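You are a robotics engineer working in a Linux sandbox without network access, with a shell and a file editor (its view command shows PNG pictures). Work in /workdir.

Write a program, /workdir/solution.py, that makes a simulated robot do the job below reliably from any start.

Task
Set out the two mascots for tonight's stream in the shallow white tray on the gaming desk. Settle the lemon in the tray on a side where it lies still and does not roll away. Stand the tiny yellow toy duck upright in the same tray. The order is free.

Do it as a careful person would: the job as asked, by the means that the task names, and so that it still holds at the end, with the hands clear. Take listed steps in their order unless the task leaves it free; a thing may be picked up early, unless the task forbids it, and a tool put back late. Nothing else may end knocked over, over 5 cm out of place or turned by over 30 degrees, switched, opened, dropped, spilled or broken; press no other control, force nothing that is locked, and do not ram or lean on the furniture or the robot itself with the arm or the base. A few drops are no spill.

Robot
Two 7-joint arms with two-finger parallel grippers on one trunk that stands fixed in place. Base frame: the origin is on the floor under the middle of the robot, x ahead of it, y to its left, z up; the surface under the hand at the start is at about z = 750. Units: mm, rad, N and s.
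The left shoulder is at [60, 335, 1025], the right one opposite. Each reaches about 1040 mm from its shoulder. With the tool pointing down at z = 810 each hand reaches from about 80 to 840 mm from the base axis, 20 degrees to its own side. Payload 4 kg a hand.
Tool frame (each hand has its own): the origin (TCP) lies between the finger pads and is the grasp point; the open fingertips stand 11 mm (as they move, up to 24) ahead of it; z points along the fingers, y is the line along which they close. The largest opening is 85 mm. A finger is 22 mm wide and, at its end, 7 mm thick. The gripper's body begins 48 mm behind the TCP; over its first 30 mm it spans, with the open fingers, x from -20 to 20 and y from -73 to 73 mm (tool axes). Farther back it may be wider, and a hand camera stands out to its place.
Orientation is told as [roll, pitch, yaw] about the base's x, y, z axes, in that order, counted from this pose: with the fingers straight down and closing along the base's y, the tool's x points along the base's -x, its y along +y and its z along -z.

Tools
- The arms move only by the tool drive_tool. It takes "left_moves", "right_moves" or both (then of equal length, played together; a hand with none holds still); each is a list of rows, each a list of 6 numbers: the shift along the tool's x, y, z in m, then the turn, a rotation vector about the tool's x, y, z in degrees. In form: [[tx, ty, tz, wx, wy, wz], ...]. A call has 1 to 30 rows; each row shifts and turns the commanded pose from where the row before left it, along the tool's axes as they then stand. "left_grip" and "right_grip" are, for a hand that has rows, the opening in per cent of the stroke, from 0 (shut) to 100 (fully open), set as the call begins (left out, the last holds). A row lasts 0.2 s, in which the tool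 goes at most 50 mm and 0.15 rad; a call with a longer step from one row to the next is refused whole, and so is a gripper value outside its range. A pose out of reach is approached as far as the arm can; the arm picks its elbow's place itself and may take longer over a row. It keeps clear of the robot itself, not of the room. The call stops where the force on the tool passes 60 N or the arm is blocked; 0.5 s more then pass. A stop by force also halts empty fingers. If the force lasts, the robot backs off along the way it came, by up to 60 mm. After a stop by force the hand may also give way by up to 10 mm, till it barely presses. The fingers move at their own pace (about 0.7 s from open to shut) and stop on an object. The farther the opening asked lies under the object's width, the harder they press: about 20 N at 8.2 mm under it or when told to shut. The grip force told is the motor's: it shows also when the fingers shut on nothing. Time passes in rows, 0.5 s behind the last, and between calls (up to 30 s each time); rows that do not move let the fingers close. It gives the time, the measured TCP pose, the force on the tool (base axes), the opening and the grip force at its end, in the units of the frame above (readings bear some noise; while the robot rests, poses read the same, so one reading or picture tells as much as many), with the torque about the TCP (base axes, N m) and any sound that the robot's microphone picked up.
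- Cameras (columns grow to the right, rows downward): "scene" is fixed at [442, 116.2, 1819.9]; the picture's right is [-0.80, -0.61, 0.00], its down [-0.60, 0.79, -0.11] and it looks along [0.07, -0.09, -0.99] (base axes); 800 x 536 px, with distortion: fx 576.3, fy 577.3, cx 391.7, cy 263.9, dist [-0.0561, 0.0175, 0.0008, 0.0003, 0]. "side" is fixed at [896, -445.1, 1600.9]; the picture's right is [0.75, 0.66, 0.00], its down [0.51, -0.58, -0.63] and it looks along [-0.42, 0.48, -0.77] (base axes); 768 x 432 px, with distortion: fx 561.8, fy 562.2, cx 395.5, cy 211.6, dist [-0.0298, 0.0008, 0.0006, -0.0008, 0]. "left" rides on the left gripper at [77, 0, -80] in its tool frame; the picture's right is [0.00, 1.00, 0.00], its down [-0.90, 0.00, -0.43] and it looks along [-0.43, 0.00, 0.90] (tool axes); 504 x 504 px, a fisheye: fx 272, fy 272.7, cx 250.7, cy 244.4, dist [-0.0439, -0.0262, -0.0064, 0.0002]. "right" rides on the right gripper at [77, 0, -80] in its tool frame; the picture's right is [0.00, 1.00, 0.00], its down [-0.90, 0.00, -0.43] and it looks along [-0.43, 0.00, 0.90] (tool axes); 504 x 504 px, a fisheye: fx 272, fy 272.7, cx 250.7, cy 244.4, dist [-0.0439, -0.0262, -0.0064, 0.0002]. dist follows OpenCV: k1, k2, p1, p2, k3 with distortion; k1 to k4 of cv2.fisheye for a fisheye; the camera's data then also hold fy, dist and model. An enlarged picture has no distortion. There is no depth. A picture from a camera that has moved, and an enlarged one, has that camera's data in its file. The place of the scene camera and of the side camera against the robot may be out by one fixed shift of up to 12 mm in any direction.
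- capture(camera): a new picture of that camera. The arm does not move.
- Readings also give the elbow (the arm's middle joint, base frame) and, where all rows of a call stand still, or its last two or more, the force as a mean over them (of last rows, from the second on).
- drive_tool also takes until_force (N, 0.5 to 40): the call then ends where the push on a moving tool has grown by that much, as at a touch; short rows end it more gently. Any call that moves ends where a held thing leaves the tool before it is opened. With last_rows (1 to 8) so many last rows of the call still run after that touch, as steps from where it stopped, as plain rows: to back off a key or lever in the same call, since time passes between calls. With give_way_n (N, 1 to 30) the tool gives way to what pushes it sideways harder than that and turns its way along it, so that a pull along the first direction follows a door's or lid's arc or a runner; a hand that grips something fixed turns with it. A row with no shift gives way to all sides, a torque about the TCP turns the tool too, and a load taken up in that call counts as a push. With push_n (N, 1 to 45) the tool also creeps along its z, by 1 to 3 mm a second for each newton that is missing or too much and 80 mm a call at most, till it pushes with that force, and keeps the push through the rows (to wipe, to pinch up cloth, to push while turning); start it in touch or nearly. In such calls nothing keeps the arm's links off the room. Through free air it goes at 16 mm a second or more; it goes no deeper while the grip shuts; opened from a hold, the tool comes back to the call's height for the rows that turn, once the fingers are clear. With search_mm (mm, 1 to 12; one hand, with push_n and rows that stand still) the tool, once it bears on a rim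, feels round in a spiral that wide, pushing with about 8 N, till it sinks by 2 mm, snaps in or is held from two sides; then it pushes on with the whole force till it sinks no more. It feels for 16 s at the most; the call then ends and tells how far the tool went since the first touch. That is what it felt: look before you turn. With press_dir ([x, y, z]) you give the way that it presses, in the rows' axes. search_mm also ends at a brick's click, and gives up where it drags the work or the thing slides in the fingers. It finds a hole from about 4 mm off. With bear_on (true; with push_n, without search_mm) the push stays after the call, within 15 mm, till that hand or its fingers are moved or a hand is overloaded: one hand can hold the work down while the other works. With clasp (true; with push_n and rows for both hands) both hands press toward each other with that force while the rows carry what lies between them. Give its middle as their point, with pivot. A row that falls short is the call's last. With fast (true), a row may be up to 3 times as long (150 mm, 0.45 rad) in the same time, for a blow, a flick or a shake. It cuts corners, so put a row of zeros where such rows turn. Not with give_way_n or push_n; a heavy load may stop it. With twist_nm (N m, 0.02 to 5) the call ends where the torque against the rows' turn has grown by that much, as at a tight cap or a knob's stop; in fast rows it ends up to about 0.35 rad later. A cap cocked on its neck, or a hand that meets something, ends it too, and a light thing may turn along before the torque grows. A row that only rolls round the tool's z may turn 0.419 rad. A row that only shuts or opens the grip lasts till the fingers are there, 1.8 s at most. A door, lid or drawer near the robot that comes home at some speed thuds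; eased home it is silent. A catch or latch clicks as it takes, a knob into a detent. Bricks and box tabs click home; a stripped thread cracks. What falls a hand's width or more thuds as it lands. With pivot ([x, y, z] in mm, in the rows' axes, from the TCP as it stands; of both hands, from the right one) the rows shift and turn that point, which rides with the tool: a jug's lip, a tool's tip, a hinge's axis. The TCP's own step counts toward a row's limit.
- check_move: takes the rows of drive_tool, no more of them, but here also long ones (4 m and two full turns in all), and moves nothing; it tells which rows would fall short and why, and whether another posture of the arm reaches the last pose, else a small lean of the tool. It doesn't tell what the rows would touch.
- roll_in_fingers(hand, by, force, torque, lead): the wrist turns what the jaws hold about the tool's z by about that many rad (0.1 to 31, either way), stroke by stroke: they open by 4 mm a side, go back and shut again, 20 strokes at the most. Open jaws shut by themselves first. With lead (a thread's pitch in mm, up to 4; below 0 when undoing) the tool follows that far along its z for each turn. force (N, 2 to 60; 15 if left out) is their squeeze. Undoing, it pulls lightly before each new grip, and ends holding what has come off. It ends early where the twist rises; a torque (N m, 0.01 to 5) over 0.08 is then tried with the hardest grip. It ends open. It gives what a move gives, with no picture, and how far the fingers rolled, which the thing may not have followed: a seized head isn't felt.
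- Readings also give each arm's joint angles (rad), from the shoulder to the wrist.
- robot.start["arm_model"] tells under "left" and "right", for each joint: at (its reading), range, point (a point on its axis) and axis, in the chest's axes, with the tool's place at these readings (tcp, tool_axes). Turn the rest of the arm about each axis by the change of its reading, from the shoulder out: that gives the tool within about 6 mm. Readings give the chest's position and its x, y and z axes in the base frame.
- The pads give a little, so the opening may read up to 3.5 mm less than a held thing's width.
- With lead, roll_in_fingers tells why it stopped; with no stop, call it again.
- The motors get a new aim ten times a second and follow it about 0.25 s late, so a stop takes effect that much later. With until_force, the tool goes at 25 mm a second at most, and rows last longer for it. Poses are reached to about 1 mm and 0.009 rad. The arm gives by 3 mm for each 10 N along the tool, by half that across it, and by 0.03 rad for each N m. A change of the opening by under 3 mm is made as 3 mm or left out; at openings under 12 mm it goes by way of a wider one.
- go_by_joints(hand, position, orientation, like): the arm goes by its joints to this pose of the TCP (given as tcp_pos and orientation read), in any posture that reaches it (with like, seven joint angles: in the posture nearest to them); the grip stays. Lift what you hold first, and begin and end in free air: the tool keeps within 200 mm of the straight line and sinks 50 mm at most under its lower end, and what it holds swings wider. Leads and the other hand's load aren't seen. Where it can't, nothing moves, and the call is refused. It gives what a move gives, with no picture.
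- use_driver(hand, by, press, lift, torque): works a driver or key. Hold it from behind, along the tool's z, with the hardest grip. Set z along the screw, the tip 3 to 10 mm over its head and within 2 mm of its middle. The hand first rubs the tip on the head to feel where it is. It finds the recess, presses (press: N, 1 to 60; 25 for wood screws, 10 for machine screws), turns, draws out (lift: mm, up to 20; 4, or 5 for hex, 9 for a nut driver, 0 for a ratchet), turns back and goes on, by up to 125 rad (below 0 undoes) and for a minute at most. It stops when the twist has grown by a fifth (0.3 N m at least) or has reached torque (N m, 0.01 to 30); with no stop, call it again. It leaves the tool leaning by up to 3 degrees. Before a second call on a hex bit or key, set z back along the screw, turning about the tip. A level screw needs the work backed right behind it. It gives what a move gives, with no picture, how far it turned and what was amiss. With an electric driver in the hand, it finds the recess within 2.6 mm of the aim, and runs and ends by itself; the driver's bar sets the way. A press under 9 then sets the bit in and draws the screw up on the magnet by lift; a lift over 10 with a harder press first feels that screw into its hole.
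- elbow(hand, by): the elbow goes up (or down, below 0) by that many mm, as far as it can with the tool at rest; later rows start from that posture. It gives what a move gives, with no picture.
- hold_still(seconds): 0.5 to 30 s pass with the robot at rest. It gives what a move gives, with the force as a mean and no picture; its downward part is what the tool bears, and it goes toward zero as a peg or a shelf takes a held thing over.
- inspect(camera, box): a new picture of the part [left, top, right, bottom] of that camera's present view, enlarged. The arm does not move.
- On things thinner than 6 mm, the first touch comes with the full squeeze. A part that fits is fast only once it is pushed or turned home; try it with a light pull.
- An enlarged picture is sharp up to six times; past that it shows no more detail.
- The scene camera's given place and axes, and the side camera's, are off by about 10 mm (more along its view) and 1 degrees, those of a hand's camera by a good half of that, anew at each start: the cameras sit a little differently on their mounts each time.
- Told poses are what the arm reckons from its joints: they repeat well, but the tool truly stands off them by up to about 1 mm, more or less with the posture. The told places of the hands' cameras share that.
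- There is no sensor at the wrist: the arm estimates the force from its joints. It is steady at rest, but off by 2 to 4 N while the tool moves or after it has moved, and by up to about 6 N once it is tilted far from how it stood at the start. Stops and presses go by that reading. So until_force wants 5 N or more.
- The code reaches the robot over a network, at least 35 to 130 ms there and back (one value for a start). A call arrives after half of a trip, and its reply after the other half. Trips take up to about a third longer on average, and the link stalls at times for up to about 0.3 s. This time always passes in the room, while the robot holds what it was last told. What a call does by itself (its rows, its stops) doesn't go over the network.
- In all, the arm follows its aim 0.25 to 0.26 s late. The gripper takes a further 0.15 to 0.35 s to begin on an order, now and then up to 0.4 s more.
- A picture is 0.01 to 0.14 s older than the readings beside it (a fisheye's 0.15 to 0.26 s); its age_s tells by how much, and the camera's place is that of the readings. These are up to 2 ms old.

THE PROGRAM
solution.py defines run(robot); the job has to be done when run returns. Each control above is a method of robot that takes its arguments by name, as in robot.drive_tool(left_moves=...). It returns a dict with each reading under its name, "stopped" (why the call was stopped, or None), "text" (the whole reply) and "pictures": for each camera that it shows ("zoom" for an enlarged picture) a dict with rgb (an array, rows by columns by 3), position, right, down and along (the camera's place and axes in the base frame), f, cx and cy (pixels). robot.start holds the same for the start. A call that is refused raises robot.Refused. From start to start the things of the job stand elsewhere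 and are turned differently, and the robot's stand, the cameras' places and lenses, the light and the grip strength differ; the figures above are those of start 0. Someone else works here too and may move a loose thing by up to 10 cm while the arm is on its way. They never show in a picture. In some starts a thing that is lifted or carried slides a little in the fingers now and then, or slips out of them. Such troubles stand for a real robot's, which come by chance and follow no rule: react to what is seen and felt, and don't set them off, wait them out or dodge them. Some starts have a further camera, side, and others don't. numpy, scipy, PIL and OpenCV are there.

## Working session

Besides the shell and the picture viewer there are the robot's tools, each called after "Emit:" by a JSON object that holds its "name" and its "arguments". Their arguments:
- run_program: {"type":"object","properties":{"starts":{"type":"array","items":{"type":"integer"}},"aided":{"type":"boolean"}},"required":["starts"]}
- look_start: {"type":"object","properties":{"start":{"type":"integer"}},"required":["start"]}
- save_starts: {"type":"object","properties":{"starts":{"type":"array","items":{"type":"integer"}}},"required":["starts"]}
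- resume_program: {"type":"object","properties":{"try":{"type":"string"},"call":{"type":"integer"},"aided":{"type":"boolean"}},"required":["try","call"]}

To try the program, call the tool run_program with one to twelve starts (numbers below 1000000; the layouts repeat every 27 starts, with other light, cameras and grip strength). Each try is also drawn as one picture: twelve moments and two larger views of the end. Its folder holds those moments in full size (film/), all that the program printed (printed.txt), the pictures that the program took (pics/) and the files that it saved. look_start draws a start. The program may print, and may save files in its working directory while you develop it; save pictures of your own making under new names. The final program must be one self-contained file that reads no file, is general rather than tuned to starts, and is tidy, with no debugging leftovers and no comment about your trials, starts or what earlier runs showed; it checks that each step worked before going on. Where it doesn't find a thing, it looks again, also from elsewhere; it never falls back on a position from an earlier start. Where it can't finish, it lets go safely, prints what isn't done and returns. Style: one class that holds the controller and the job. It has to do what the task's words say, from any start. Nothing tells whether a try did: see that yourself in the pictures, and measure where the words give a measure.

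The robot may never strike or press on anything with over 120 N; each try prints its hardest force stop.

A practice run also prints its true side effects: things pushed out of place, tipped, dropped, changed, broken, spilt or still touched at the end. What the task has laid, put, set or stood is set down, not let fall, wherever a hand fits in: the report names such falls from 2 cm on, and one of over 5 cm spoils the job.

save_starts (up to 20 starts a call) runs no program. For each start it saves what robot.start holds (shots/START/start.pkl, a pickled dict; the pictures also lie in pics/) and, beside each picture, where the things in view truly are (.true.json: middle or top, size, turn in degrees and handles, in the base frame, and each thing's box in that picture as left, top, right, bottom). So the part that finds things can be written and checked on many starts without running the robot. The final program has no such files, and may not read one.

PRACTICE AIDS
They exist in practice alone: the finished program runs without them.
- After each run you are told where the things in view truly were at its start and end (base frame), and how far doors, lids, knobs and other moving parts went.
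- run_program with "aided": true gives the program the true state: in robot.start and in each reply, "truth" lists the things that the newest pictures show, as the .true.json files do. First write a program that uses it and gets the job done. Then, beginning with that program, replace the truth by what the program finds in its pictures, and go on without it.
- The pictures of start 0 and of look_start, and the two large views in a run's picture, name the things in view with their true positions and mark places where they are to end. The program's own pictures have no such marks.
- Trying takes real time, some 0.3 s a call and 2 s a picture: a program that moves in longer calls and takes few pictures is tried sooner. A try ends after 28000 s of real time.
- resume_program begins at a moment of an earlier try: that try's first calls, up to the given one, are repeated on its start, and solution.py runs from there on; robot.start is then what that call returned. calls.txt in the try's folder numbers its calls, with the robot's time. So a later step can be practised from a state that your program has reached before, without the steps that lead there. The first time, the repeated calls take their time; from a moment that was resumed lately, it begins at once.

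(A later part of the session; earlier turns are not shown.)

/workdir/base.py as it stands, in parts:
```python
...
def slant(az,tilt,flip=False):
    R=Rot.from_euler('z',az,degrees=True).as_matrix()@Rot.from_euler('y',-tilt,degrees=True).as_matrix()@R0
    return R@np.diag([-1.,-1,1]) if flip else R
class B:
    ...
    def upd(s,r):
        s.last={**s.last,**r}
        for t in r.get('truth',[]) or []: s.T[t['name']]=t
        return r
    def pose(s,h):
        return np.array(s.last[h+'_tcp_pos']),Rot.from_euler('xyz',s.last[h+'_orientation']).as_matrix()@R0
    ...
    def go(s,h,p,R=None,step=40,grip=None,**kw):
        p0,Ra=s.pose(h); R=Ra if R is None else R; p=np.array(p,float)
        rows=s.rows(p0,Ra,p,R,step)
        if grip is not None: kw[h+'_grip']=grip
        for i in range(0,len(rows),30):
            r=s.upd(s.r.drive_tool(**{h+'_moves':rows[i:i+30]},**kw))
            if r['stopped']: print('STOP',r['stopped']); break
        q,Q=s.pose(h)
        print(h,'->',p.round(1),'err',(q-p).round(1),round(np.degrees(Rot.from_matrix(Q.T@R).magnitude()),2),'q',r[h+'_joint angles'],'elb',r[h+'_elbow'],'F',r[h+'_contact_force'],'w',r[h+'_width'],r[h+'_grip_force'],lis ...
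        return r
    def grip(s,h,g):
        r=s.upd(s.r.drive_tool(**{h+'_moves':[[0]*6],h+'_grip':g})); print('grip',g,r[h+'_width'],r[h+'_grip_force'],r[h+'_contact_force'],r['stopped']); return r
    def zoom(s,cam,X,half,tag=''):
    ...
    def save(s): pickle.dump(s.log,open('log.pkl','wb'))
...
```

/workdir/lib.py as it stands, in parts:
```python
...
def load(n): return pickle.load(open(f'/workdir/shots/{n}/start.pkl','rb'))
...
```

View /workdir/v/a.png

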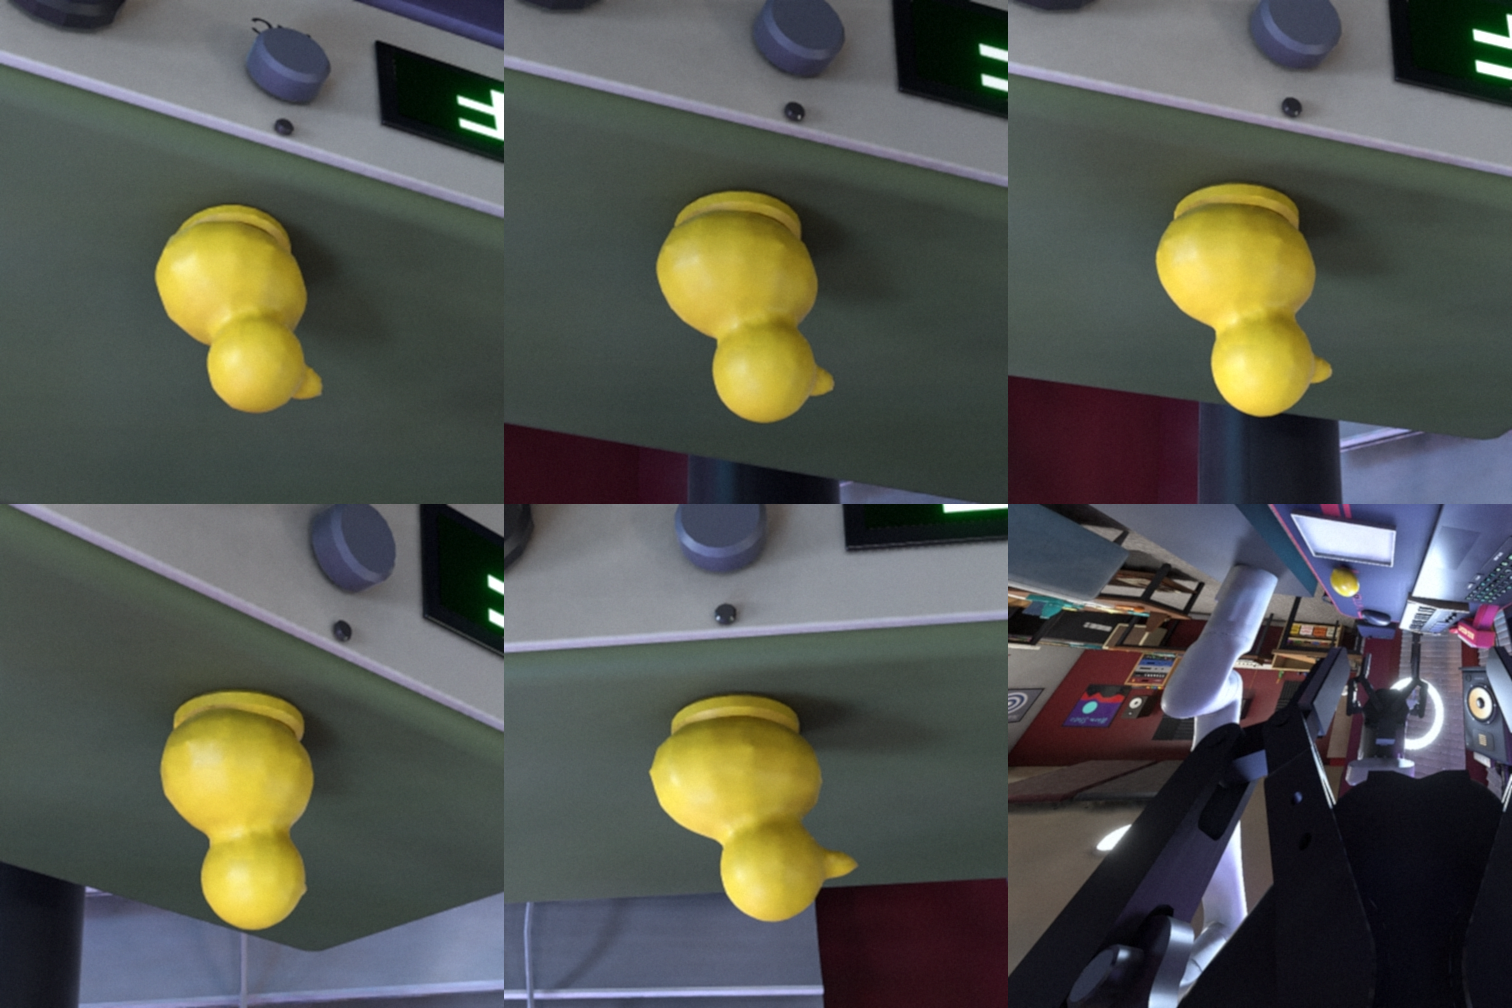

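View /workdir/v/b.png

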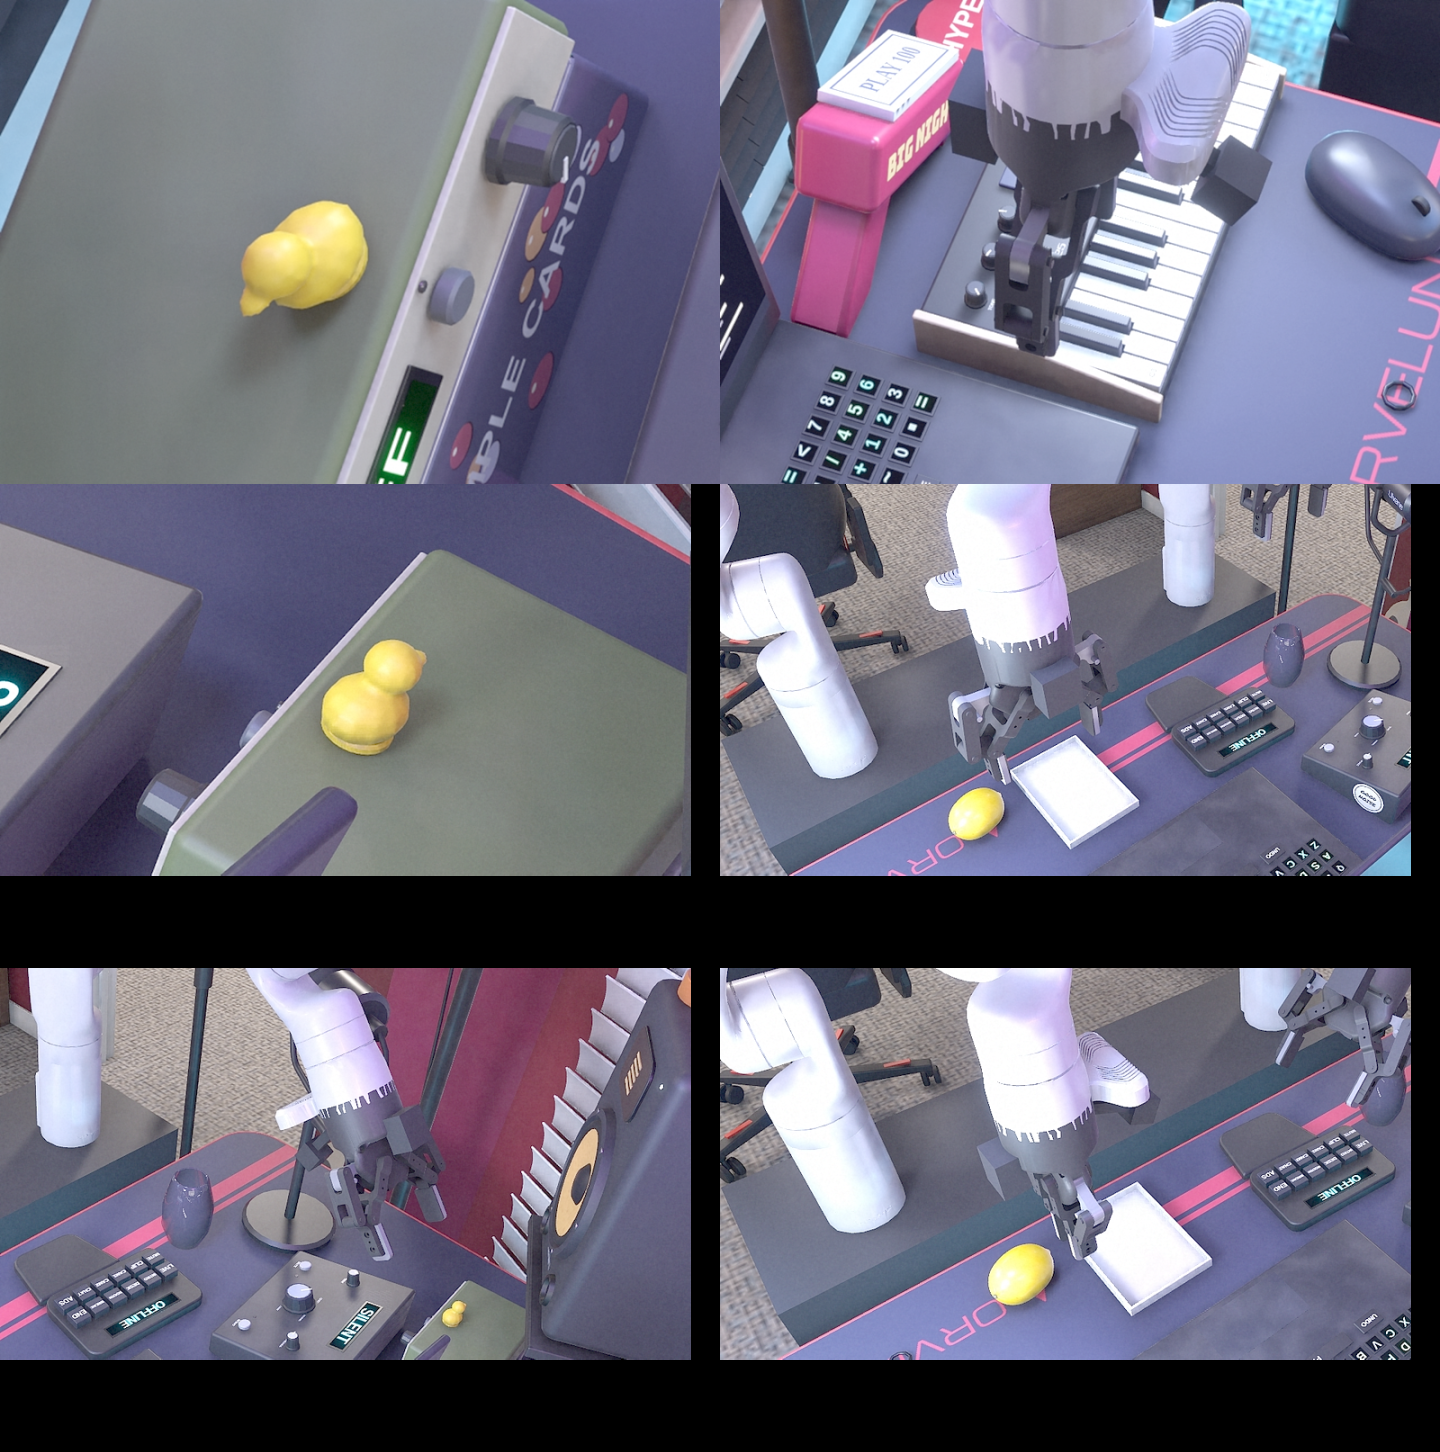

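```bash
cd /workdir; cat > kin.py <<'E'
import numpy as np
from scipy.spatial.transform import Rotation as Rot
class Arm:
    def __init__(s,start,h):
        m=start['arm_model'][h]; s.at=np.array(m['at']); s.rng=np.array(m['range'])
        C=np.array(start['chest axes']).T; c=np.array(start['chest position'])
        s.pt=np.array(m['point'])@C.T+c; s.ax=np.array(m['axis'])@C.T; s.ax/=np.linalg.norm(s.ax,axis=1)[:,None]
        s.tcp=C@np.array(m['tcp'])+c; s.R=Rot.from_matrix(C@np.array(m['tool_axes']).T).as_matrix()
    def fk(s,q):
        R=np.eye(3);t=np.zeros(3);P=[];A=[]
        for i,Ri in enumerate(Rot.from_rotvec(s.ax*(q-s.at)[:,None]).as_matrix()):
            P.append(R@s.pt[i]+t);A.append(R@s.ax[i])
            t=t+R@(s.pt[i]-Ri@s.pt[i]);R=R@Ri
        return R@s.tcp+t,R@s.R,np.array(P),np.array(A)
    def swivel(s,P):
        a=P[5]-P[1];a/=np.linalg.norm(a);up=np.array([0,0,1.])-a[2]*a;up/=np.linalg.norm(up);l=np.cross(up,a)
        e=P[3]-P[1];return np.arctan2(e@l,e@up)
    def ik(s,p,R,q,sw=None,n=60):
        q=np.array(q,float)
        for _ in range(n):
            t,Q,P,A=s.fk(q)
            e=np.r_[(p-t)/300,Rot.from_matrix(R@Q.T).as_rotvec()];J=np.r_[np.cross(A,t-P).T/300,A.T]
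            if sw is not None:
                s0=s.swivel(P);g=[(s.swivel(s.fk(q+1e-4*np.eye(7)[i])[2])-s0)/1e-4 if i<4 else 0 for i in range(7)]
                e=np.r_[e,sw-s0];J=np.r_[J,[g]]
            if np.abs(e).max()<1e-3: return q,True
            d=J.T@np.linalg.solve(J@J.T+1e-4*np.eye(len(e)),e);q+=d*min(1,0.3/np.abs(d).max())
        return q,False
E
python3 - <<'E'
from lib import *
from kin import *
from base import slant
np.set_printoptions(precision=2,suppress=True,linewidth=200)
s=load(3);a=Arm(s,'left')
print(a.fk(np.array([-0.25, 0.73, -0.78, 1.644, 1.215, 0.92, 1.569]))[0], np.degrees(a.swivel(a.fk(a.at)[2])))
for O in ([340,-160,0],[290,-160,0],[390,-210,0],[390,-110,0]):
  O=np.array(O);print('O',O)
  for sw in(0,20,-20):
    q,ok=a.ik(O+[385,425,877],slant(28,35),[-0.25, 0.73, -0.78, 1.644, 1.215, 0.92, 1.569],np.radians(sw));print(' duck sw',sw,q,ok,(a.fk(q)[2][[3,5]]-O).round().ravel())
    for az in(0,-20,-40):
        qq=q
        for t in np.linspace(0,1,12):
            qq,ok=a.ik(O+np.array([385,425,877])*(1-t)+t*np.array([-40,0,780]),slant(28*(1-t)+az*t,35),qq,np.radians(sw))
        print('    az',az,qq,ok,(a.fk(qq)[2][[3,5]]).round().ravel())
E
```

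```text
[661.71 296.98 910.59] 37.577517247026634
O [ 340 -160    0]
 duck sw 0 [0.29 0.75 0.02 1.51 0.81 0.57 1.74] True [  -3.  412. 1332.  228.  342. 1131.]
    az 0 [1.45 0.87 0.02 1.69 0.95 0.75 0.92] True [ 103.   11. 1296.  123. -160. 1034.]
    az -20 [1.41 0.8  0.02 1.9  1.38 0.52 0.83] True [ 112.   33. 1318.  133. -100. 1034.]
    az -40 [1.31 0.76 0.02 2.06 2.1  0.37 0.49] True [ 138.   52. 1331.  164.  -46. 1034.]
 duck sw 20 [ 0.02  0.81 -0.46  1.5   1.21  0.79  1.51] True [  23.  491. 1317.  228.  342. 1130.]
    az 0 [ 1.18  0.93 -0.42  1.68  1.26  1.01  0.75] True [ 192.   23. 1280.  123. -160. 1034.]
    az -20 [ 1.1   0.86 -0.45  1.89  1.57  0.83  0.77] True [ 209.   49. 1300.  133. -100. 1034.]
    az -40 [ 0.98  0.82 -0.46  2.04  1.95  0.67  0.78] True [ 237.   79. 1313.  164.  -46. 1034.]
 duck sw -20 [0.58 0.79 0.51 1.52 0.14 0.44 2.25] True [ -24.  330. 1318.  228.  342. 1131.]
    az 0 [1.73 0.91 0.47 1.7  0.47 0.55 1.29] True [  12.   -0. 1281.  123. -160. 1034.]
    az -20 [1.73 0.85 0.49 1.91 0.88 0.22 1.21] True [  15.   16. 1301.  133. -100. 1034.]
    az -40 [ 1.66  0.81  0.52  2.07 -0.03 -0.16  2.49] True [  39.   25. 1314.  164.  -46. 1034.]
O [ 290 -160    0]
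 duck sw 0 [0.32 0.67 0.02 1.69 0.94 0.52 1.57] True [  19.  412. 1355.  228.  342. 1131.]
    az 0 [1.56 0.86 0.02 1.7  0.91 0.79 0.87] True [  70.   10. 1298.   73. -160. 1034.]
    az -20 [1.53 0.79 0.02 1.92 1.31 0.56 0.78] True [  78.   30. 1320.   83. -100. 1034.]
    az -40 [1.44 0.75 0.02 2.09 1.98 0.41 0.49] True [ 102.   47. 1334.  114.  -46. 1034.]
 duck sw 20 [-0.    0.74 -0.5   1.68  1.3   0.78  1.35] True [  51.  497. 1338.  228.  342. 1131.]
    az 0 [ 1.28  0.92 -0.42  1.69  1.21  1.05  0.69] True [ 161.   12. 1281.   73. -160. 1034.]
    az -20 [ 1.21  0.86 -0.45  1.91  1.51  0.88  0.7 ] True [ 176.   35. 1302.   83. -100. 1034.]
    az -40 [ 1.1   0.82 -0.47  2.08  1.9   0.73  0.71] True [ 204.   61. 1315.  114.  -46. 1034.]
 duck sw -20 [0.66 0.72 0.55 1.71 0.21 0.35 2.17] True [  -6.  324. 1340.  228.  342. 1131.]
    az 0 [1.84 0.91 0.47 1.72 0.45 0.6  1.23] True [ -22.    7. 1282.   73. -160. 1034.]
    az -20 [1.85 0.84 0.5  1.93 0.82 0.28 1.17] True [ -21.   25. 1303.   83. -100. 1034.]
    az -40 [ 1.79  0.8   0.52  2.1   2.74  0.15 -0.39] True [  -1.   32. 1316.  114.  -46. 1033.]
O [ 390 -210    0]
 duck sw 0 [0.35 0.88 0.02 1.24 0.68 0.71 1.86] True [ -24.  434. 1294.  228.  342. 1131.]
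    az 0 [1.37 0.95 0.02 1.46 0.87 0.8  1.13] True [ 132.   -5. 1269.  173. -210. 1034.]
    az -20 [1.33 0.87 0.02 1.69 1.19 0.52 1.13] True [ 142.   19. 1296.  183. -150. 1034.]
    az -40 [1.24 0.82 0.02 1.84 1.78 0.28 0.9 ] True [ 166.   42. 1312.  214.  -96. 1034.]
 duck sw 20 [ 0.14  0.92 -0.42  1.23  1.09  0.88  1.65] True [   2.  500. 1281.  228.  342. 1131.]
    az 0 [ 1.14  1.   -0.4   1.45  1.21  1.03  0.96] True [ 212.   11. 1254.  173. -210. 1034.]
    az -20 [ 1.06  0.93 -0.42  1.67  1.47  0.8   1.01] True [ 230.   41. 1279.  183. -150. 1034.]
    az -40 [ 0.94  0.88 -0.44  1.83  1.8   0.59  1.06] True [ 256.   74. 1295.  214.  -96. 1034.]
 duck sw -20 [0.57 0.91 0.46 1.25 0.14 0.61 2.2 ] True [ -46.  366. 1282.  228.  342. 1131.]
    az 0 [1.61 0.99 0.44 1.47 0.4  0.64 1.45] True [  52.  -22. 1255.  173. -210. 1034.]
    az -20 [1.61 0.91 0.47 1.7  0.54 0.29 1.62] True [  54.   -4. 1281.  183. -149. 1034.]
    az -40 [ 1.54  0.86  0.49  1.85  0.63 -0.05  1.9 ] True [  75.    8. 1296.  214.  -96. 1034.]
O [ 390 -110    0]
 duck sw 0 [0.18 0.82 0.02 1.35 0.68 0.57 1.97] True [ -25.  389. 1311.  228.  342. 1131.]
    az 0 [1.33 0.82 0.02 1.84 1.12 0.65 0.84] True [ 138.   32. 1312.  173. -110. 1034.]
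    az -20 [1.27 0.76 0.02 2.03 1.68 0.46 0.64] True [ 151.   54. 1329.  183.  -50. 1034.]
    az -40 [1.14 0.73 0.02 2.15 2.49 0.38 0.25] True [ 181.   76. 1338.  214.    4. 1034.]
 duck sw 20 [-0.05  0.88 -0.43  1.34  1.13  0.76  1.72] True [  -9.  464. 1296.  228.  342. 1131.]
    az 0 [ 1.03  0.88 -0.44  1.82  1.38  0.94  0.7 ] True [ 231.   56. 1294.  173. -110. 1034.]
    az -20 [ 0.94  0.83 -0.46  2.01  1.74  0.78  0.71] True [ 248.   85. 1310.  183.  -50. 1034.]
    az -40 [ 0.79  0.8  -0.47  2.14  2.16  0.64  0.72] True [ 276.  120. 1319.  214.    4. 1034.]
 duck sw -20 [0.43 0.86 0.48 1.37 0.03 0.48 2.44] True [ -36.  313. 1298.  228.  342. 1131.]
    az 0 [1.64 0.87 0.49 1.85 0.61 0.4  1.25] True [  45.    8. 1295.  173. -110. 1034.]
    az -20 [1.61 0.81 0.51 2.04 1.7  0.13 0.51] True [  54.   22. 1311.  183.  -50. 1034.]
    az -40 [ 1.5   0.79  0.53  2.17 -2.89  0.31  5.5 ] True [  86.   31. 1320.  214.    4. 1033.]
```

```bash
cd /workdir; cat > e2.py <<'E'
def run(robot):
    b=B(robot)
    def tell(tag):
        r=b.upd(robot.capture(camera='scene'))
        print('  T',tag,round(r['time_s'],1),[(t['name'][:5],t.get('centre',t.get('top')),t.get('yaw'),t.get('tilt')) for t in r['truth'] if t['name'] in('lemon','toy duck','badge blanks tray')])
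    def rel(tag,h,name):
        r=b.upd(robot.capture(camera=h)); p,R=b.pose(h); t=b.T[name]
        print('  rel',tag,round(r['time_s'],1),(R.T@(np.array(t['centre'])-p)).round(1),t['centre'],t['yaw'],t['tilt'],r[h+'_width'],r[h+'_grip_force'], name in [x['name'] for x in r['truth']])
        b.log.append(dict(tag=tag,cam=h,pic=r['pictures'][h],T=dict(b.T),pose={h:b.pose(h)},w={h:r[h+'_width']}))
    def tray():
        tr=b.T['badge blanks tray']; return np.array(tr.get('top',tr.get('centre')))*[1,1,0]
    def lem():
        t=b.T['lemon']; return np.array(t['centre']),slant((t['yaw']+150)%180-150,0)
    L,R=lem(); b.go('right',L+[0,0,110],R); rel('over','right','lemon')
    L,R=lem(); b.go('right',L+[0,0,60],R,grip=88); rel('over2','right','lemon')
    L,R=lem(); b.go('right',L+[0,0,60],R); b.go('right',L+[0,0,5],R,until_force=10); b.grip('right',0); rel('gripped','right','lemon')
    b.go('right',L+[0,0,35],R,step=15); rel('lifted','right','lemon')
    O=tray(); R=slant(-90,0); b.go('right',O+[35,0,813],R,step=20); rel('carried','right','lemon')
    O=tray(); b.go('right',O+[35,0,795],R,step=20); b.go('right',O+[35,0,780],R,step=1.5,until_force=6); rel('down','right','lemon')
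    b.grip('right',88); rel('open','right','lemon'); b.go('right',O+[35,0,900],R); rel('up','right','lemon')
    b.go('right',O+[60,-280,950],slant(-45,0))
    r=b.upd(robot.elbow(hand='left',by=60)); print(r['left_elbow'],r['left_joint angles'])
    R=slant(28,35)
    b.go('left',O+[220,300,980],R,grip=50); rel('far','left','toy duck')
    def duck(): return np.array(b.T['toy duck']['centre'])-[0,0,13]+[0,0,28]-np.array([.88,.47,0])*7
    b.go('left',duck()-70*R[:,2],R); rel('near','left','toy duck'); b.zoom('left',b.T['toy duck']['centre'],25,'near')
    b.go('left',duck()-35*R[:,2],R); rel('near2','left','toy duck'); b.zoom('left',b.T['toy duck']['centre'],25,'near2')
    D=duck(); b.go('left',D,R,until_force=8); rel('at','left','toy duck'); b.grip('left',0); rel('gripped','left','toy duck'); b.zoom('left',b.T['toy duck']['centre'],25,'gripped')
    b.go('left',D+[-15,-8,15],R,step=15); rel('lifted','left','toy duck')
    b.go('left',O+[250,280,892],R,step=25); rel('carry1','left','toy duck')
    R=slant(-25,35)
    b.go('left',O+[-40,0,850],R,step=25); rel('carry2','left','toy duck'); b.zoom('left',b.T['toy duck']['centre'],25,'carry2')
    O=tray(); b.go('left',O+[-45,0,790],R); rel('low','left','toy duck'); b.go('left',O+[-45,0,775],R,step=1.0,until_force=6); rel('down','left','toy duck')
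    b.grip('left',45); rel('open','left','toy duck'); p=b.pose('left')[0]; b.go('left',p-60*R[:,2]+[0,0,20],R); rel('up','left','toy duck'); b.zoom('left',b.T['toy duck']['centre'],25,'end')
    tell('end')
    b.save()
E
cat base.py e2.py > solution.py
```

```text
(no output)
```

Emit:
{"name": "run_program", "arguments": {"starts": [0], "aided": true}}

```text
start 0: the program crashed; ended at 3 s after 2 calls; force stops 0; side effects: none; picture: runs/004_start0/film.png
truly, at the start (base frame, mm): lemon middle [468.0, -309.0, 778.0], turned -76.0 degrees; badge blanks tray top [390.0, -110.0, 753.0], turned -90.0 degrees; toy duck middle [778.0, 284.0, 862.0], turned 16.0 degrees; monitor mono key middle [585.0, 194.0, 790.0], slid to -0.0 (shut 0.0, open 3.0); headphone level knob middle [644.0, 201.0, 808.0], turned to 40.0 degrees (shut 0.0, open 270.0); monitor volume knob middle [604.0, 262.0, 803.0], turned to 90.0 degrees (shut 0.0, open 270.0); stream pad desk key middle [450.0, 148.0, 772.0], slid to -0.0 (shut 0.0, open 3.0); stream pad intro key middle [452.0, 174.0, 772.0], slid to -0.0 (shut 0.0, open 3.0); stream pad booth key middle [448.0, 121.0, 772.0], slid to -0.0 (shut 0.0, open 3.0); stream pad live key middle [454.0, 200.0, 772.0], slid to -0.0 (shut 0.0, open 3.0); stream pad break key middle [446.0, 95.0, 772.0], slid to -0.0 (shut 0.0, open 3.0); stream pad cam one key middle [424.0, 149.0, 772.0], slid to -0.0 (shut 0.0, open 3.0); stream pad clip key middle [426.0, 176.0, 772.0], slid to -0.0 (shut 0.0, open 3.0); stream pad cam two key middle [422.0, 123.0, 772.0], slid to -0.0 (shut 0.0, open 3.0); stream pad mute key middle [428.0, 202.0, 772.0], slid to -0.0 (shut 0.0, open 3.0); stream pad end key middle [444.0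, 68.0, 772.0], slid to -0.0 (shut 0.0, open 3.0)
truly, at the end (base frame, mm): lemon middle [468.0, -309.0, 778.0], turned -76.0 degrees; badge blanks tray top [390.0, -110.0, 753.0], turned -90.0 degrees; toy duck middle [778.0, 284.0, 862.0], turned 16.0 degrees; midi keyboard c three key middle [562.0, -320.0, 777.0], turned to -0.0 degrees (shut 0.0, open 4.0); midi keyboard d three key middle [557.0, -341.0, 777.0], turned to -0.0 degrees (shut 0.0, open 4.0); midi keyboard e three key middle [562.0, -361.0, 777.0], turned to -0.0 degrees (shut 0.0, open 4.0); midi keyboard c sharp three key middle [583.0, -331.0, 783.0], turned to -0.0 degrees (shut 0.0, open 4.0); midi keyboard d sharp three key middle [583.0, -350.0, 783.0], turned to -0.0 degrees (shut 0.0, open 4.0); midi keyboard f three key middle [562.0, -378.0, 777.0], turned to -0.0 degrees (shut 0.0, open 4.0); midi keyboard g three key middle [557.0, -399.0, 777.0], turned to -0.0 degrees (shut 0.0, open 4.0); midi keyboard f sharp three key middle [583.0, -390.0, 783.0], turned to -0.0 degrees (shut 0.0, open 4.0); midi keyboard a three key middle [557.0, -419.0, 777.0], turned to -0.0 degrees (shut 0.0, open 4.0); midi keyboard g sharp three key middle [583.0, -409.0, 783.0], turned to -0.0 degrees (shut 0.0, open 4.0); finger ring middle [365.0, -381.0, 752.0], turned -90.0 degrees; midi keyboard b three key middle [562.0, -440.0, 777.0], turned to -0.0 degrees (shut 0.0, open 4.0); midi keyboard a sharp three key middle [583.0, -429.0, 783.0], turned to -0.0 degrees (shut 0.0, open 4.0)
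truly, parts that move: monitor mono key slides from 0 (shut) to 3 (open) mm: -0 at the start, -0 to -0 on the way, -0 at the end; headphone level knob turns from 0 (shut) to 270 (open) degrees: 40 at the start, 40 to 40 on the way, 40 at the end; monitor volume knob turns from 0 (shut) to 270 (open) degrees: 90 at the start, 90 to 90 on the way, 90 at the end; stream pad desk key slides from 0 (shut) to 3 (open) mm: -0 at the start, -0 to -0 on the way, -0 at the end; stream pad intro key slides from 0 (shut) to 3 (open) mm: -0 at the start, -0 to -0 on the way, -0 at the end; stream pad booth key slides from 0 (shut) to 3 (open) mm: -0 at the start, -0 to -0 on the way, -0 at the end; stream pad live key slides from 0 (shut) to 3 (open) mm: -0 at the start, -0 to -0 on the way, -0 at the end; stream pad break key slides from 0 (shut) to 3 (open) mm: -0 at the start, -0 to -0 on the way, -0 at the end
right -> [ 468. -309.  888.] err [ 0.4  0.4 -0.5] 0.07 q [-0.405, 0.52, -0.649, 1.857, 0.4, 0.895, 1.381] elb [247.1, -416.8, 1392.0] F [0.2, -0.1, 1.5] w 85.3 0.1 []
Traceback (most recent call last):
  File "solution.py", line 97, in run
    L,R=lem(); b.go('right',L+[0,0,110],R); rel('over','right','lemon')
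                                            ~~~^^^^^^^^^^^^^^^^^^^^^^^^
  File "solution.py", line 91, in rel
    print('  rel',tag,round(r['time_s'],1),(R.T@(np.array(t['centre'])-p)).round(1),t['centre'],t['yaw'],t['tilt'],r[h+'_width'],r[h+'_grip_force'], name in [x['name'] for x in r['truth']])
                            ~^^^^^^^^^^
KeyError: 'time_s'
```

```bash
cd /workdir; sed -i "s/r=b.upd(robot.capture(camera=h)); p,R/r=b.upd(robot.capture(camera=h)); r={**b.last}; p,R/; s/r=b.upd(robot.capture(camera='scene'))/r=b.upd(robot.capture(camera='scene')); r={**b.last}/" e2.py; cat base.py e2.py > solution.py
```

```text
(no output)
```

Emit:
{"name": "run_program", "arguments": {"starts": [0], "aided": true}}

```text
start 0: the program ran to its end; ended at 52 s after 56 calls; force stops 0; side effects: none; picture: runs/005_start0/film.png
truly, at the start (base frame, mm): lemon middle [468.0, -309.0, 778.0], turned -76.0 degrees; badge blanks tray top [390.0, -110.0, 753.0], turned -90.0 degrees; toy duck middle [778.0, 284.0, 862.0], turned 16.0 degrees; monitor mono key middle [585.0, 194.0, 790.0], slid to -0.0 (shut 0.0, open 3.0); headphone level knob middle [644.0, 201.0, 808.0], turned to 40.0 degrees (shut 0.0, open 270.0); monitor volume knob middle [604.0, 262.0, 803.0], turned to 90.0 degrees (shut 0.0, open 270.0); stream pad desk key middle [450.0, 148.0, 772.0], slid to -0.0 (shut 0.0, open 3.0); stream pad intro key middle [452.0, 174.0, 772.0], slid to -0.0 (shut 0.0, open 3.0); stream pad booth key middle [448.0, 121.0, 772.0], slid to -0.0 (shut 0.0, open 3.0); stream pad live key middle [454.0, 200.0, 772.0], slid to -0.0 (shut 0.0, open 3.0); stream pad break key middle [446.0, 95.0, 772.0], slid to -0.0 (shut 0.0, open 3.0);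 stream pad cam one key middle [424.0, 149.0, 772.0], slid to -0.0 (shut 0.0, open 3.0); stream pad clip key middle [426.0, 176.0, 772.0], slid to -0.0 (shut 0.0, open 3.0); stream pad cam two key middle [422.0, 123.0, 772.0], slid to -0.0 (shut 0.0, open 3.0); stream pad mute key middle [428.0, 202.0, 772.0], slid to -0.0 (shut 0.0, open 3.0); stream pad end key middle [444.0, 68.0, 772.0], slid to -0.0 (shut 0.0, open 3.0)
truly, at the end (base frame, mm): lemon middle [426.0, -108.0, 781.0], turned -90.0 degrees; badge blanks tray top [390.0, -110.0, 753.0], turned -90.0 degrees; toy duck middle [352.0, -113.0, 766.0], turned -22.0 degrees; badge blanks tray middle [390.0, -110.0, 756.0], turned -90.0 degrees; midi keyboard g three key middle [557.0, -399.0, 778.0], turned to -0.0 degrees (shut 0.0, open 4.0); midi keyboard a three key middle [557.0, -419.0, 778.0], turned to -0.0 degrees (shut 0.0, open 4.0); midi keyboard f three key middle [562.0, -378.0, 778.0], turned to -0.0 degrees (shut 0.0, open 4.0); midi keyboard e three key middle [562.0, -361.0, 778.0], turned to -0.0 degrees (shut 0.0, open 4.0); midi keyboard d three key middle [557.0, -341.0, 778.0], turned to -0.0 degrees (shut 0.0, open 4.0); midi keyboard b three key middle [562.0, -440.0, 778.0], turned to -0.0 degrees (shut 0.0, open 4.0); stream pad ads key middle [418.0, 70.0, 772.0], slid to -0.0 (shut 0.0, open 3.0); midi keyboard f sharp three key middle [583.0, -390.0, 783.0], turned to -0.0 degrees (shut 0.0, open 4.0); midi keyboard g sharp three key middle [583.0, -409.0, 783.0], turned to -0.0 degrees (shut 0.0, open 4.0); midi keyboard c four key middle [562.0, -457.0, 778.0], turned to -0.0 degrees (shut 0.0, open 4.0); midi keyboard a sharp three key middle [583.0, -429.0, 783.0], turned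 to -0.0 degrees (shut 0.0, open 4.0); midi keyboard d sharp three key middle [583.0, -350.0, 783.0], turned to -0.0 degrees (shut 0.0, open 4.0)
truly, parts that move: monitor mono key slides from 0 (shut) to 3 (open) mm: -0 at the start, -0 to -0 on the way, -0 at the end; headphone level knob turns from 0 (shut) to 270 (open) degrees: 40 at the start, 40 to 40 on the way, 40 at the end; monitor volume knob turns from 0 (shut) to 270 (open) degrees: 90 at the start, 90 to 90 on the way, 90 at the end; stream pad desk key slides from 0 (shut) to 3 (open) mm: -0 at the start, -0 to -0 on the way, -0 at the end; stream pad intro key slides from 0 (shut) to 3 (open) mm: -0 at the start, -0 to -0 on the way, -0 at the end; stream pad booth key slides from 0 (shut) to 3 (open) mm: -0 at the start, -0 to -0 on the way, -0 at the end; stream pad live key slides from 0 (shut) to 3 (open) mm: -0 at the start, -0 to -0 on the way, -0 at the end; stream pad break key slides from 0 (shut) to 3 (open) mm: -0 at the start, -0 to -0 on the way, -0 at the end
350.9 43.2
left -> [762.8 350.7 877. ] err [-0.6 -0.3 -0.1] 0.14 q [0.133, 0.789, 0.037, 1.431, 0.675, 0.497, 2.005] elb [356.9, 296.0, 1320.9] F [-0.8, -2.9, -0.1] w 42.5 0.0 []
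  rel at 33.2 [ 1.8  0.9 16.9] [769.0, 355.0, 862.0] 31.0 0 42.5 0.0 True
grip 0 25.5 19.3 [-1.0, -3.1, 0.1] None
  rel gripped 34.7 [ 1.6 -0.2 17.3] [770.0, 354.0, 862.0] 31.0 0 25.5 19.3 True
zoom left [196, 246, 306, 356] (504, 504, 3) 1143.5 250.3 -6.4
left -> [747.8 342.7 892. ] err [-0.   0.7  0.2] 0.33 q [0.155, 0.744, 0.042, 1.471, 0.682, 0.515, 1.991] elb [342.1, 290.8, 1333.9] F [1.7, -0.7, 0.0] w 25.5 19.5 []
  rel lifted 36.2 [ 2.1 -0.3 17.1] [755.0, 347.0, 877.0] 31.0 0 25.5 19.5 True
left -> [640. 170. 892.] err [ 0.3 -0.1 -1.2] 0.24 q [0.646, 0.66, 0.194, 1.663, 0.731, 0.602, 1.571] elb [270.0, 178.0, 1356.0] F [2.3, 2.0, 0.4] w 25.5 20.1 []
  rel carry1 38.9 [ 1.8 -0.9 16.9] [648.0, 173.0, 876.0] 31.0 1 25.5 20.1 True
left -> [ 350. -110.  850.] err [ 0.1 -1.5  1. ] 0.19 q [1.449, 0.592, 0.305, 2.04, 1.246, 0.271, 1.169] elb [94.0, 96.1, 1373.0] F [1.1, 2.1, -0.8] w 25.5 20.3 []
  rel carry2 42.9 [ 1.5  0.1 17.2] [358.0, -115.0, 836.0] -22.0 0 25.5 20.3 True
zoom left [197, 245, 307, 355] (504, 504, 3) 1146.2 245.6 -2.6
left -> [ 345. -110.  790.] err [0.3 0.  0.5] 0.1 q [1.47, 0.74, 0.323, 2.077, 1.888, 0.237, 0.454] elb [93.9, 46.9, 1334.0] F [-1.0, -1.8, 1.1] w 25.5 19.7 []
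  rel low 45.0 [ 1.2 -0.4 16.8] [353.0, -114.0, 776.0] -22.0 0 25.5 19.7 True
STOP stopped in row 14 (left hand): the force on the tool changed by as much as was asked; the commanded pose now lies on the row's line, as far along as the tool got
left -> [ 345. -110.  775.] err [-0.3  0.3  6. ] 0.19 q [1.426, 0.757, 0.258, 2.082, 1.962, 0.284, 0.384] elb [108.2, 43.8, 1328.9] F [1.0, -1.4, 1.7] w 25.5 19.5 []
  rel down 48.4 [ 2.1  0.1 16.9] [352.0, -113.0, 766.0] -22.0 1 25.5 19.5 True
grip 45 38.4 0.2 [1.2, -1.2, 0.6] None
  rel open 49.9 [ 2.2 -0.1 16.7] [352.0, -113.0, 766.0] -22.0 0 38.4 0.2 True
left -> [313.8 -95.1 850. ] err [ 0.5 -0.   1.3] 0.19 q [1.543, 0.555, 0.325, 2.128, 1.34, 0.286, 1.007] elb [72.1, 106.9, 1381.0] F [2.1, -1.5, -0.9] w 38.4 0.0 []
  rel up 51.5 [14.5 -0.1 93.9] [352.0, -113.0, 766.0] -22.0 0 38.4 0.0 True
zoom left [215, 180, 288, 253] (504, 504, 3) 1824.0 246.2 444.6
  T end 51.5 [('lemon', [426.0, -108.0, 781.0], -90.0, 0), ('badge', [390.0, -110.0, 753.0], -90.0, None), ('toy d', [352.0, -113.0, 766.0], -22.0, 0), ('badge', [390.0, -110.0, 756.0], -90.0, 0)]
```

```bash
cd /workdir; head -30 runs/005_start0/printed.txt | cut -c1-190
```

```text
right -> [ 468. -309.  888.] err [ 0.4  0.4 -0.5] 0.07 q [-0.405, 0.52, -0.649, 1.857, 0.4, 0.895, 1.381] elb [247.1, -416.8, 1392.0] F [0.2, -0.1, 1.5] w 85.3 0.1 []
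  rel over 2.8 [ -0.2  -0.5 109.5] [468.0, -309.0, 778.0] -76.0 0 85.3 0.1 True
right -> [ 468. -309.  838.] err [0.1 0.2 0.3] 0.1 q [-0.356, 0.602, -0.586, 1.918, 0.475, 0.761, 1.316] elb [277.9, -418.0, 1373.8] F [-0.8, 0.8, 0.5] w 75.1 0.1 []
  rel over2 4.4 [-0.1 -0.1 60.3] [468.0, -309.0, 778.0] -76.0 0 75.1 0.1 True
right -> [ 468. -309.  838.] err [0.1 0.3 0.1] 0.1 q [-0.356, 0.602, -0.586, 1.918, 0.475, 0.761, 1.316] elb [278.0, -418.0, 1373.0] F [-0.8, 0.8, 0.3] w 75.1 0.0 []
right -> [ 468. -309.  783.] err [-0.3 -0.2 -0.5] 0.3 q [-0.3, 0.709, -0.501, 1.96, 0.559, 0.616, 1.25] elb [317.1, -416.0, 1346.0] F [-1.7, -0.9, 1.0] w 75.1 0.0 []
grip 0 54.7 19.6 [-1.4, -0.6, 0.3] None
  rel gripped 9.7 [-0.1  1.3  5.1] [469.0, -309.0, 778.0] -76.0 1 54.7 19.6 True
right -> [ 468. -309.  813.] err [-0.6  0.3 -0.4] 0.27 q [-0.326, 0.646, -0.545, 1.948, 0.518, 0.684, 1.278] elb [294.9, -416.0, 1363.0] F [0.1, 1.1, -0.9] w 54.7 19.8 []
  rel lifted 10.8 [0.3 1.7 4.6] [469.0, -308.0, 808.0] -76.0 1 54.7 19.8 True
right -> [ 425. -110.  813.] err [ 1.7 -0.7 -0.4] 0.32 q [0.232, 0.654, -0.447, 1.876, 0.417, 0.709, 0.648] elb [309.2, -277.1, 1359.9] F [1.2, -1.0, -0.5] w 54.7 20.1 []
  rel carried 13.7 [1.7 1.3 4.6] [428.0, -109.0, 808.0] -90.0 1 54.7 20.1 True
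right -> [ 425. -110.  795.] err [-0.5  0.8  0.4] 0.21 q [0.251, 0.682, -0.424, 1.901, 0.442, 0.649, 0.623] elb [316.0, -269.9, 1353.0] F [1.0, 0.6, -1.0] w 54.7 19.5 []
STOP stopped in row 10 (right hand): the force on the tool changed by as much as was asked; the commanded pose now lies on the row's line, as far along as the tool got
right -> [ 425. -110.  780.] err [0.4 0.3 5.9] 0.16 q [0.26, 0.7, -0.41, 1.906, 0.454, 0.625, 0.614] elb [322.1, -267.0, 1348.3] F [0.4, 0.5, 1.1] w 54.7 19.6 []
  rel down 17.1 [1.7 1.6 4.9] [427.0, -108.0, 781.0] -90.0 1 54.7 19.6 True
grip 88 75.5 0.0 [0.6, 0.7, 1.1] None
  rel open 18.4 [1.7 0.6 4.9] [426.0, -108.0, 781.0] -90.0 0 75.5 0.0 True
right -> [ 425. -110.  900.] err [-0.2 -0.1  0.3] 0.43 q [0.168, 0.504, -0.534, 1.787, 0.312, 0.934, 0.73] elb [258.0, -302.9, 1394.9] F [0.8, -0.6, 0.8] w 75.5 0.0 []
  rel up 19.6 [  2.1   0.9 119.3] [426.0, -108.0, 781.0] -90.0 0 75.5 0.0 True
right -> [ 450. -390.  950.] err [ 1.2 -0.6 -0.4] 0.5 q [-0.71, 0.417, -0.756, 1.792, 0.316, 1.061, 2.201] elb [181.9, -444.0, 1411.1] F [0.2, 0.9, 0.8] w 75.5 0.1 []
[259.0, 311.0, 1394.9] [0.126, 0.503, -0.408, 1.307, 0.195, 1.372, 2.613]
left -> [610. 190. 980.] err [-0.1 -0.5  0.5] 0.19 q [0.574, 0.457, 0.087, 1.676, 0.688, 0.777, 1.702] elb [219.9, 233.0, 1402.0] F [-1.0, -0.9, 0.9] w 42.5 0.1 []
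  rel far 25.0 [-90.4   4.3 207.5] [778.0, 284.0, 862.0] 16.0 0 42.5 0.1 True
left -> [736.4 261.9 934.3] err [ 0.5 -0.5  0.7] 0.13 q [0.304, 0.698, 0.04, 1.401, 0.637, 0.684, 1.943] elb [320.1, 254.1, 1347.1] F [-0.2, -1.9, -0.2] w 42.5 0.1 []
  rel near 27.2 [ 3.5  0.6 86.7] [778.0, 284.0, 862.0] 16.0 0 42.5 0.1 True
zoom left [216, 198, 290, 272] (504, 504, 3) 1817.2 235.9 316.0
left -> [754.1 271.3 905.7] err [ 0.3  0.5 -0.5] 0.46 q [0.278, 0.761, 0.044, 1.381, 0.651, 0.628, 1.944] elb [341.2, 256.0, 1329.1] F [-0.3, -1.7, 0.0] w 42.5 0.1 []
  rel near2 29.0 [-17.   66.2  64.5] [769.0, 354.0, 862.0] 31.0 0 42.5 0.1 True
zoom left [313, 241, 386, 314] (504, 504, 3) 1501.8 -350.9 43.2
```

View /workdir/runs/005_start0/film.png

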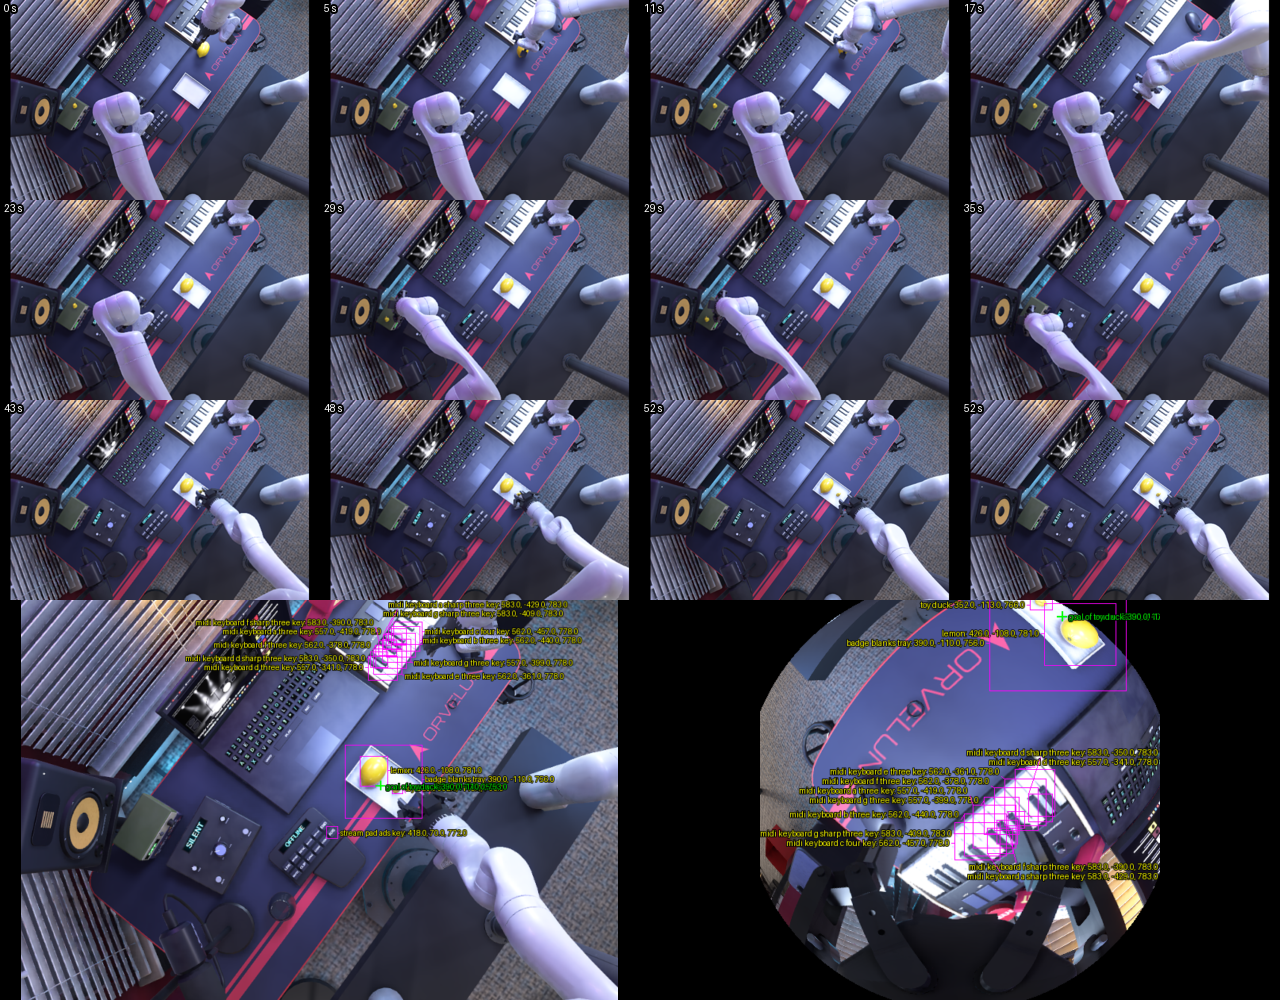

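```bash
cd /workdir; python3 - <<'E'
s=open('e2.py').read()
s=s.replace("    L,R=lem(); b.go('right',L+[0,0,110],R)","""    O=tray()
    def calib(h,views):
        for az,tilt,z,g in views:
            R=slant(az,tilt); d=R@np.array([-77,0,100.]); tip=O+[0,0,753]-d*(z-753)/-d[2]
            b.go(h,tip-20*R[:,2],R,grip=g); b.upd(robot.hold_still(seconds=0.5)); rel('cal',h,'lemon'); b.zoom(h,tip,48,'calz')
    calib('right',[(-90,0,815,70),(0,0,815,40),(0,30,830,40)])
    b.go('right',O+[60,-280,950],slant(-45,0),grip=100)
    r=b.upd(robot.elbow(hand='left',by=40))
    b.go('left',O+[60,80,950],slant(-10,10))
    calib('left',[(0,0,815,40),(-60,0,815,50),(-25,35,830,50)])
    b.go('left',O+[60,80,950],slant(-10,10))
    b.go('left',O+[150,250,980],slant(0,10))
    L,R=lem(); b.go('right',L+[0,0,110],R)""")
s=s.replace("r=b.upd(robot.elbow(hand='left',by=60)); print(r['left_elbow'],r['left_joint angles'])","pass")
s=s.replace("D=duck(); b.go('left',D,R,until_force=8);","b.go('left',duck()-35*R[:,2],R); D=duck(); b.go('left',D,R,until_force=8);")
s=s.replace("def run(robot):","import builtins\nF=open('log.txt','w')\ndef print(*a): builtins.print(*a,file=F,flush=True)\ndef run(robot):")
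open('e3.py','w').write(s)
b=open('base.py').read()
b=b.replace("if r['stopped']: print('STOP',r['stopped']); break","if r['stopped']: print('STOP',r['stopped'],r['text'][-300:] if 'force on the tool changed' not in r['stopped'] else ''); break")
open('base.py','w').write(b)
E
cat base.py e3.py > solution.py
```

```text
(no output)
```

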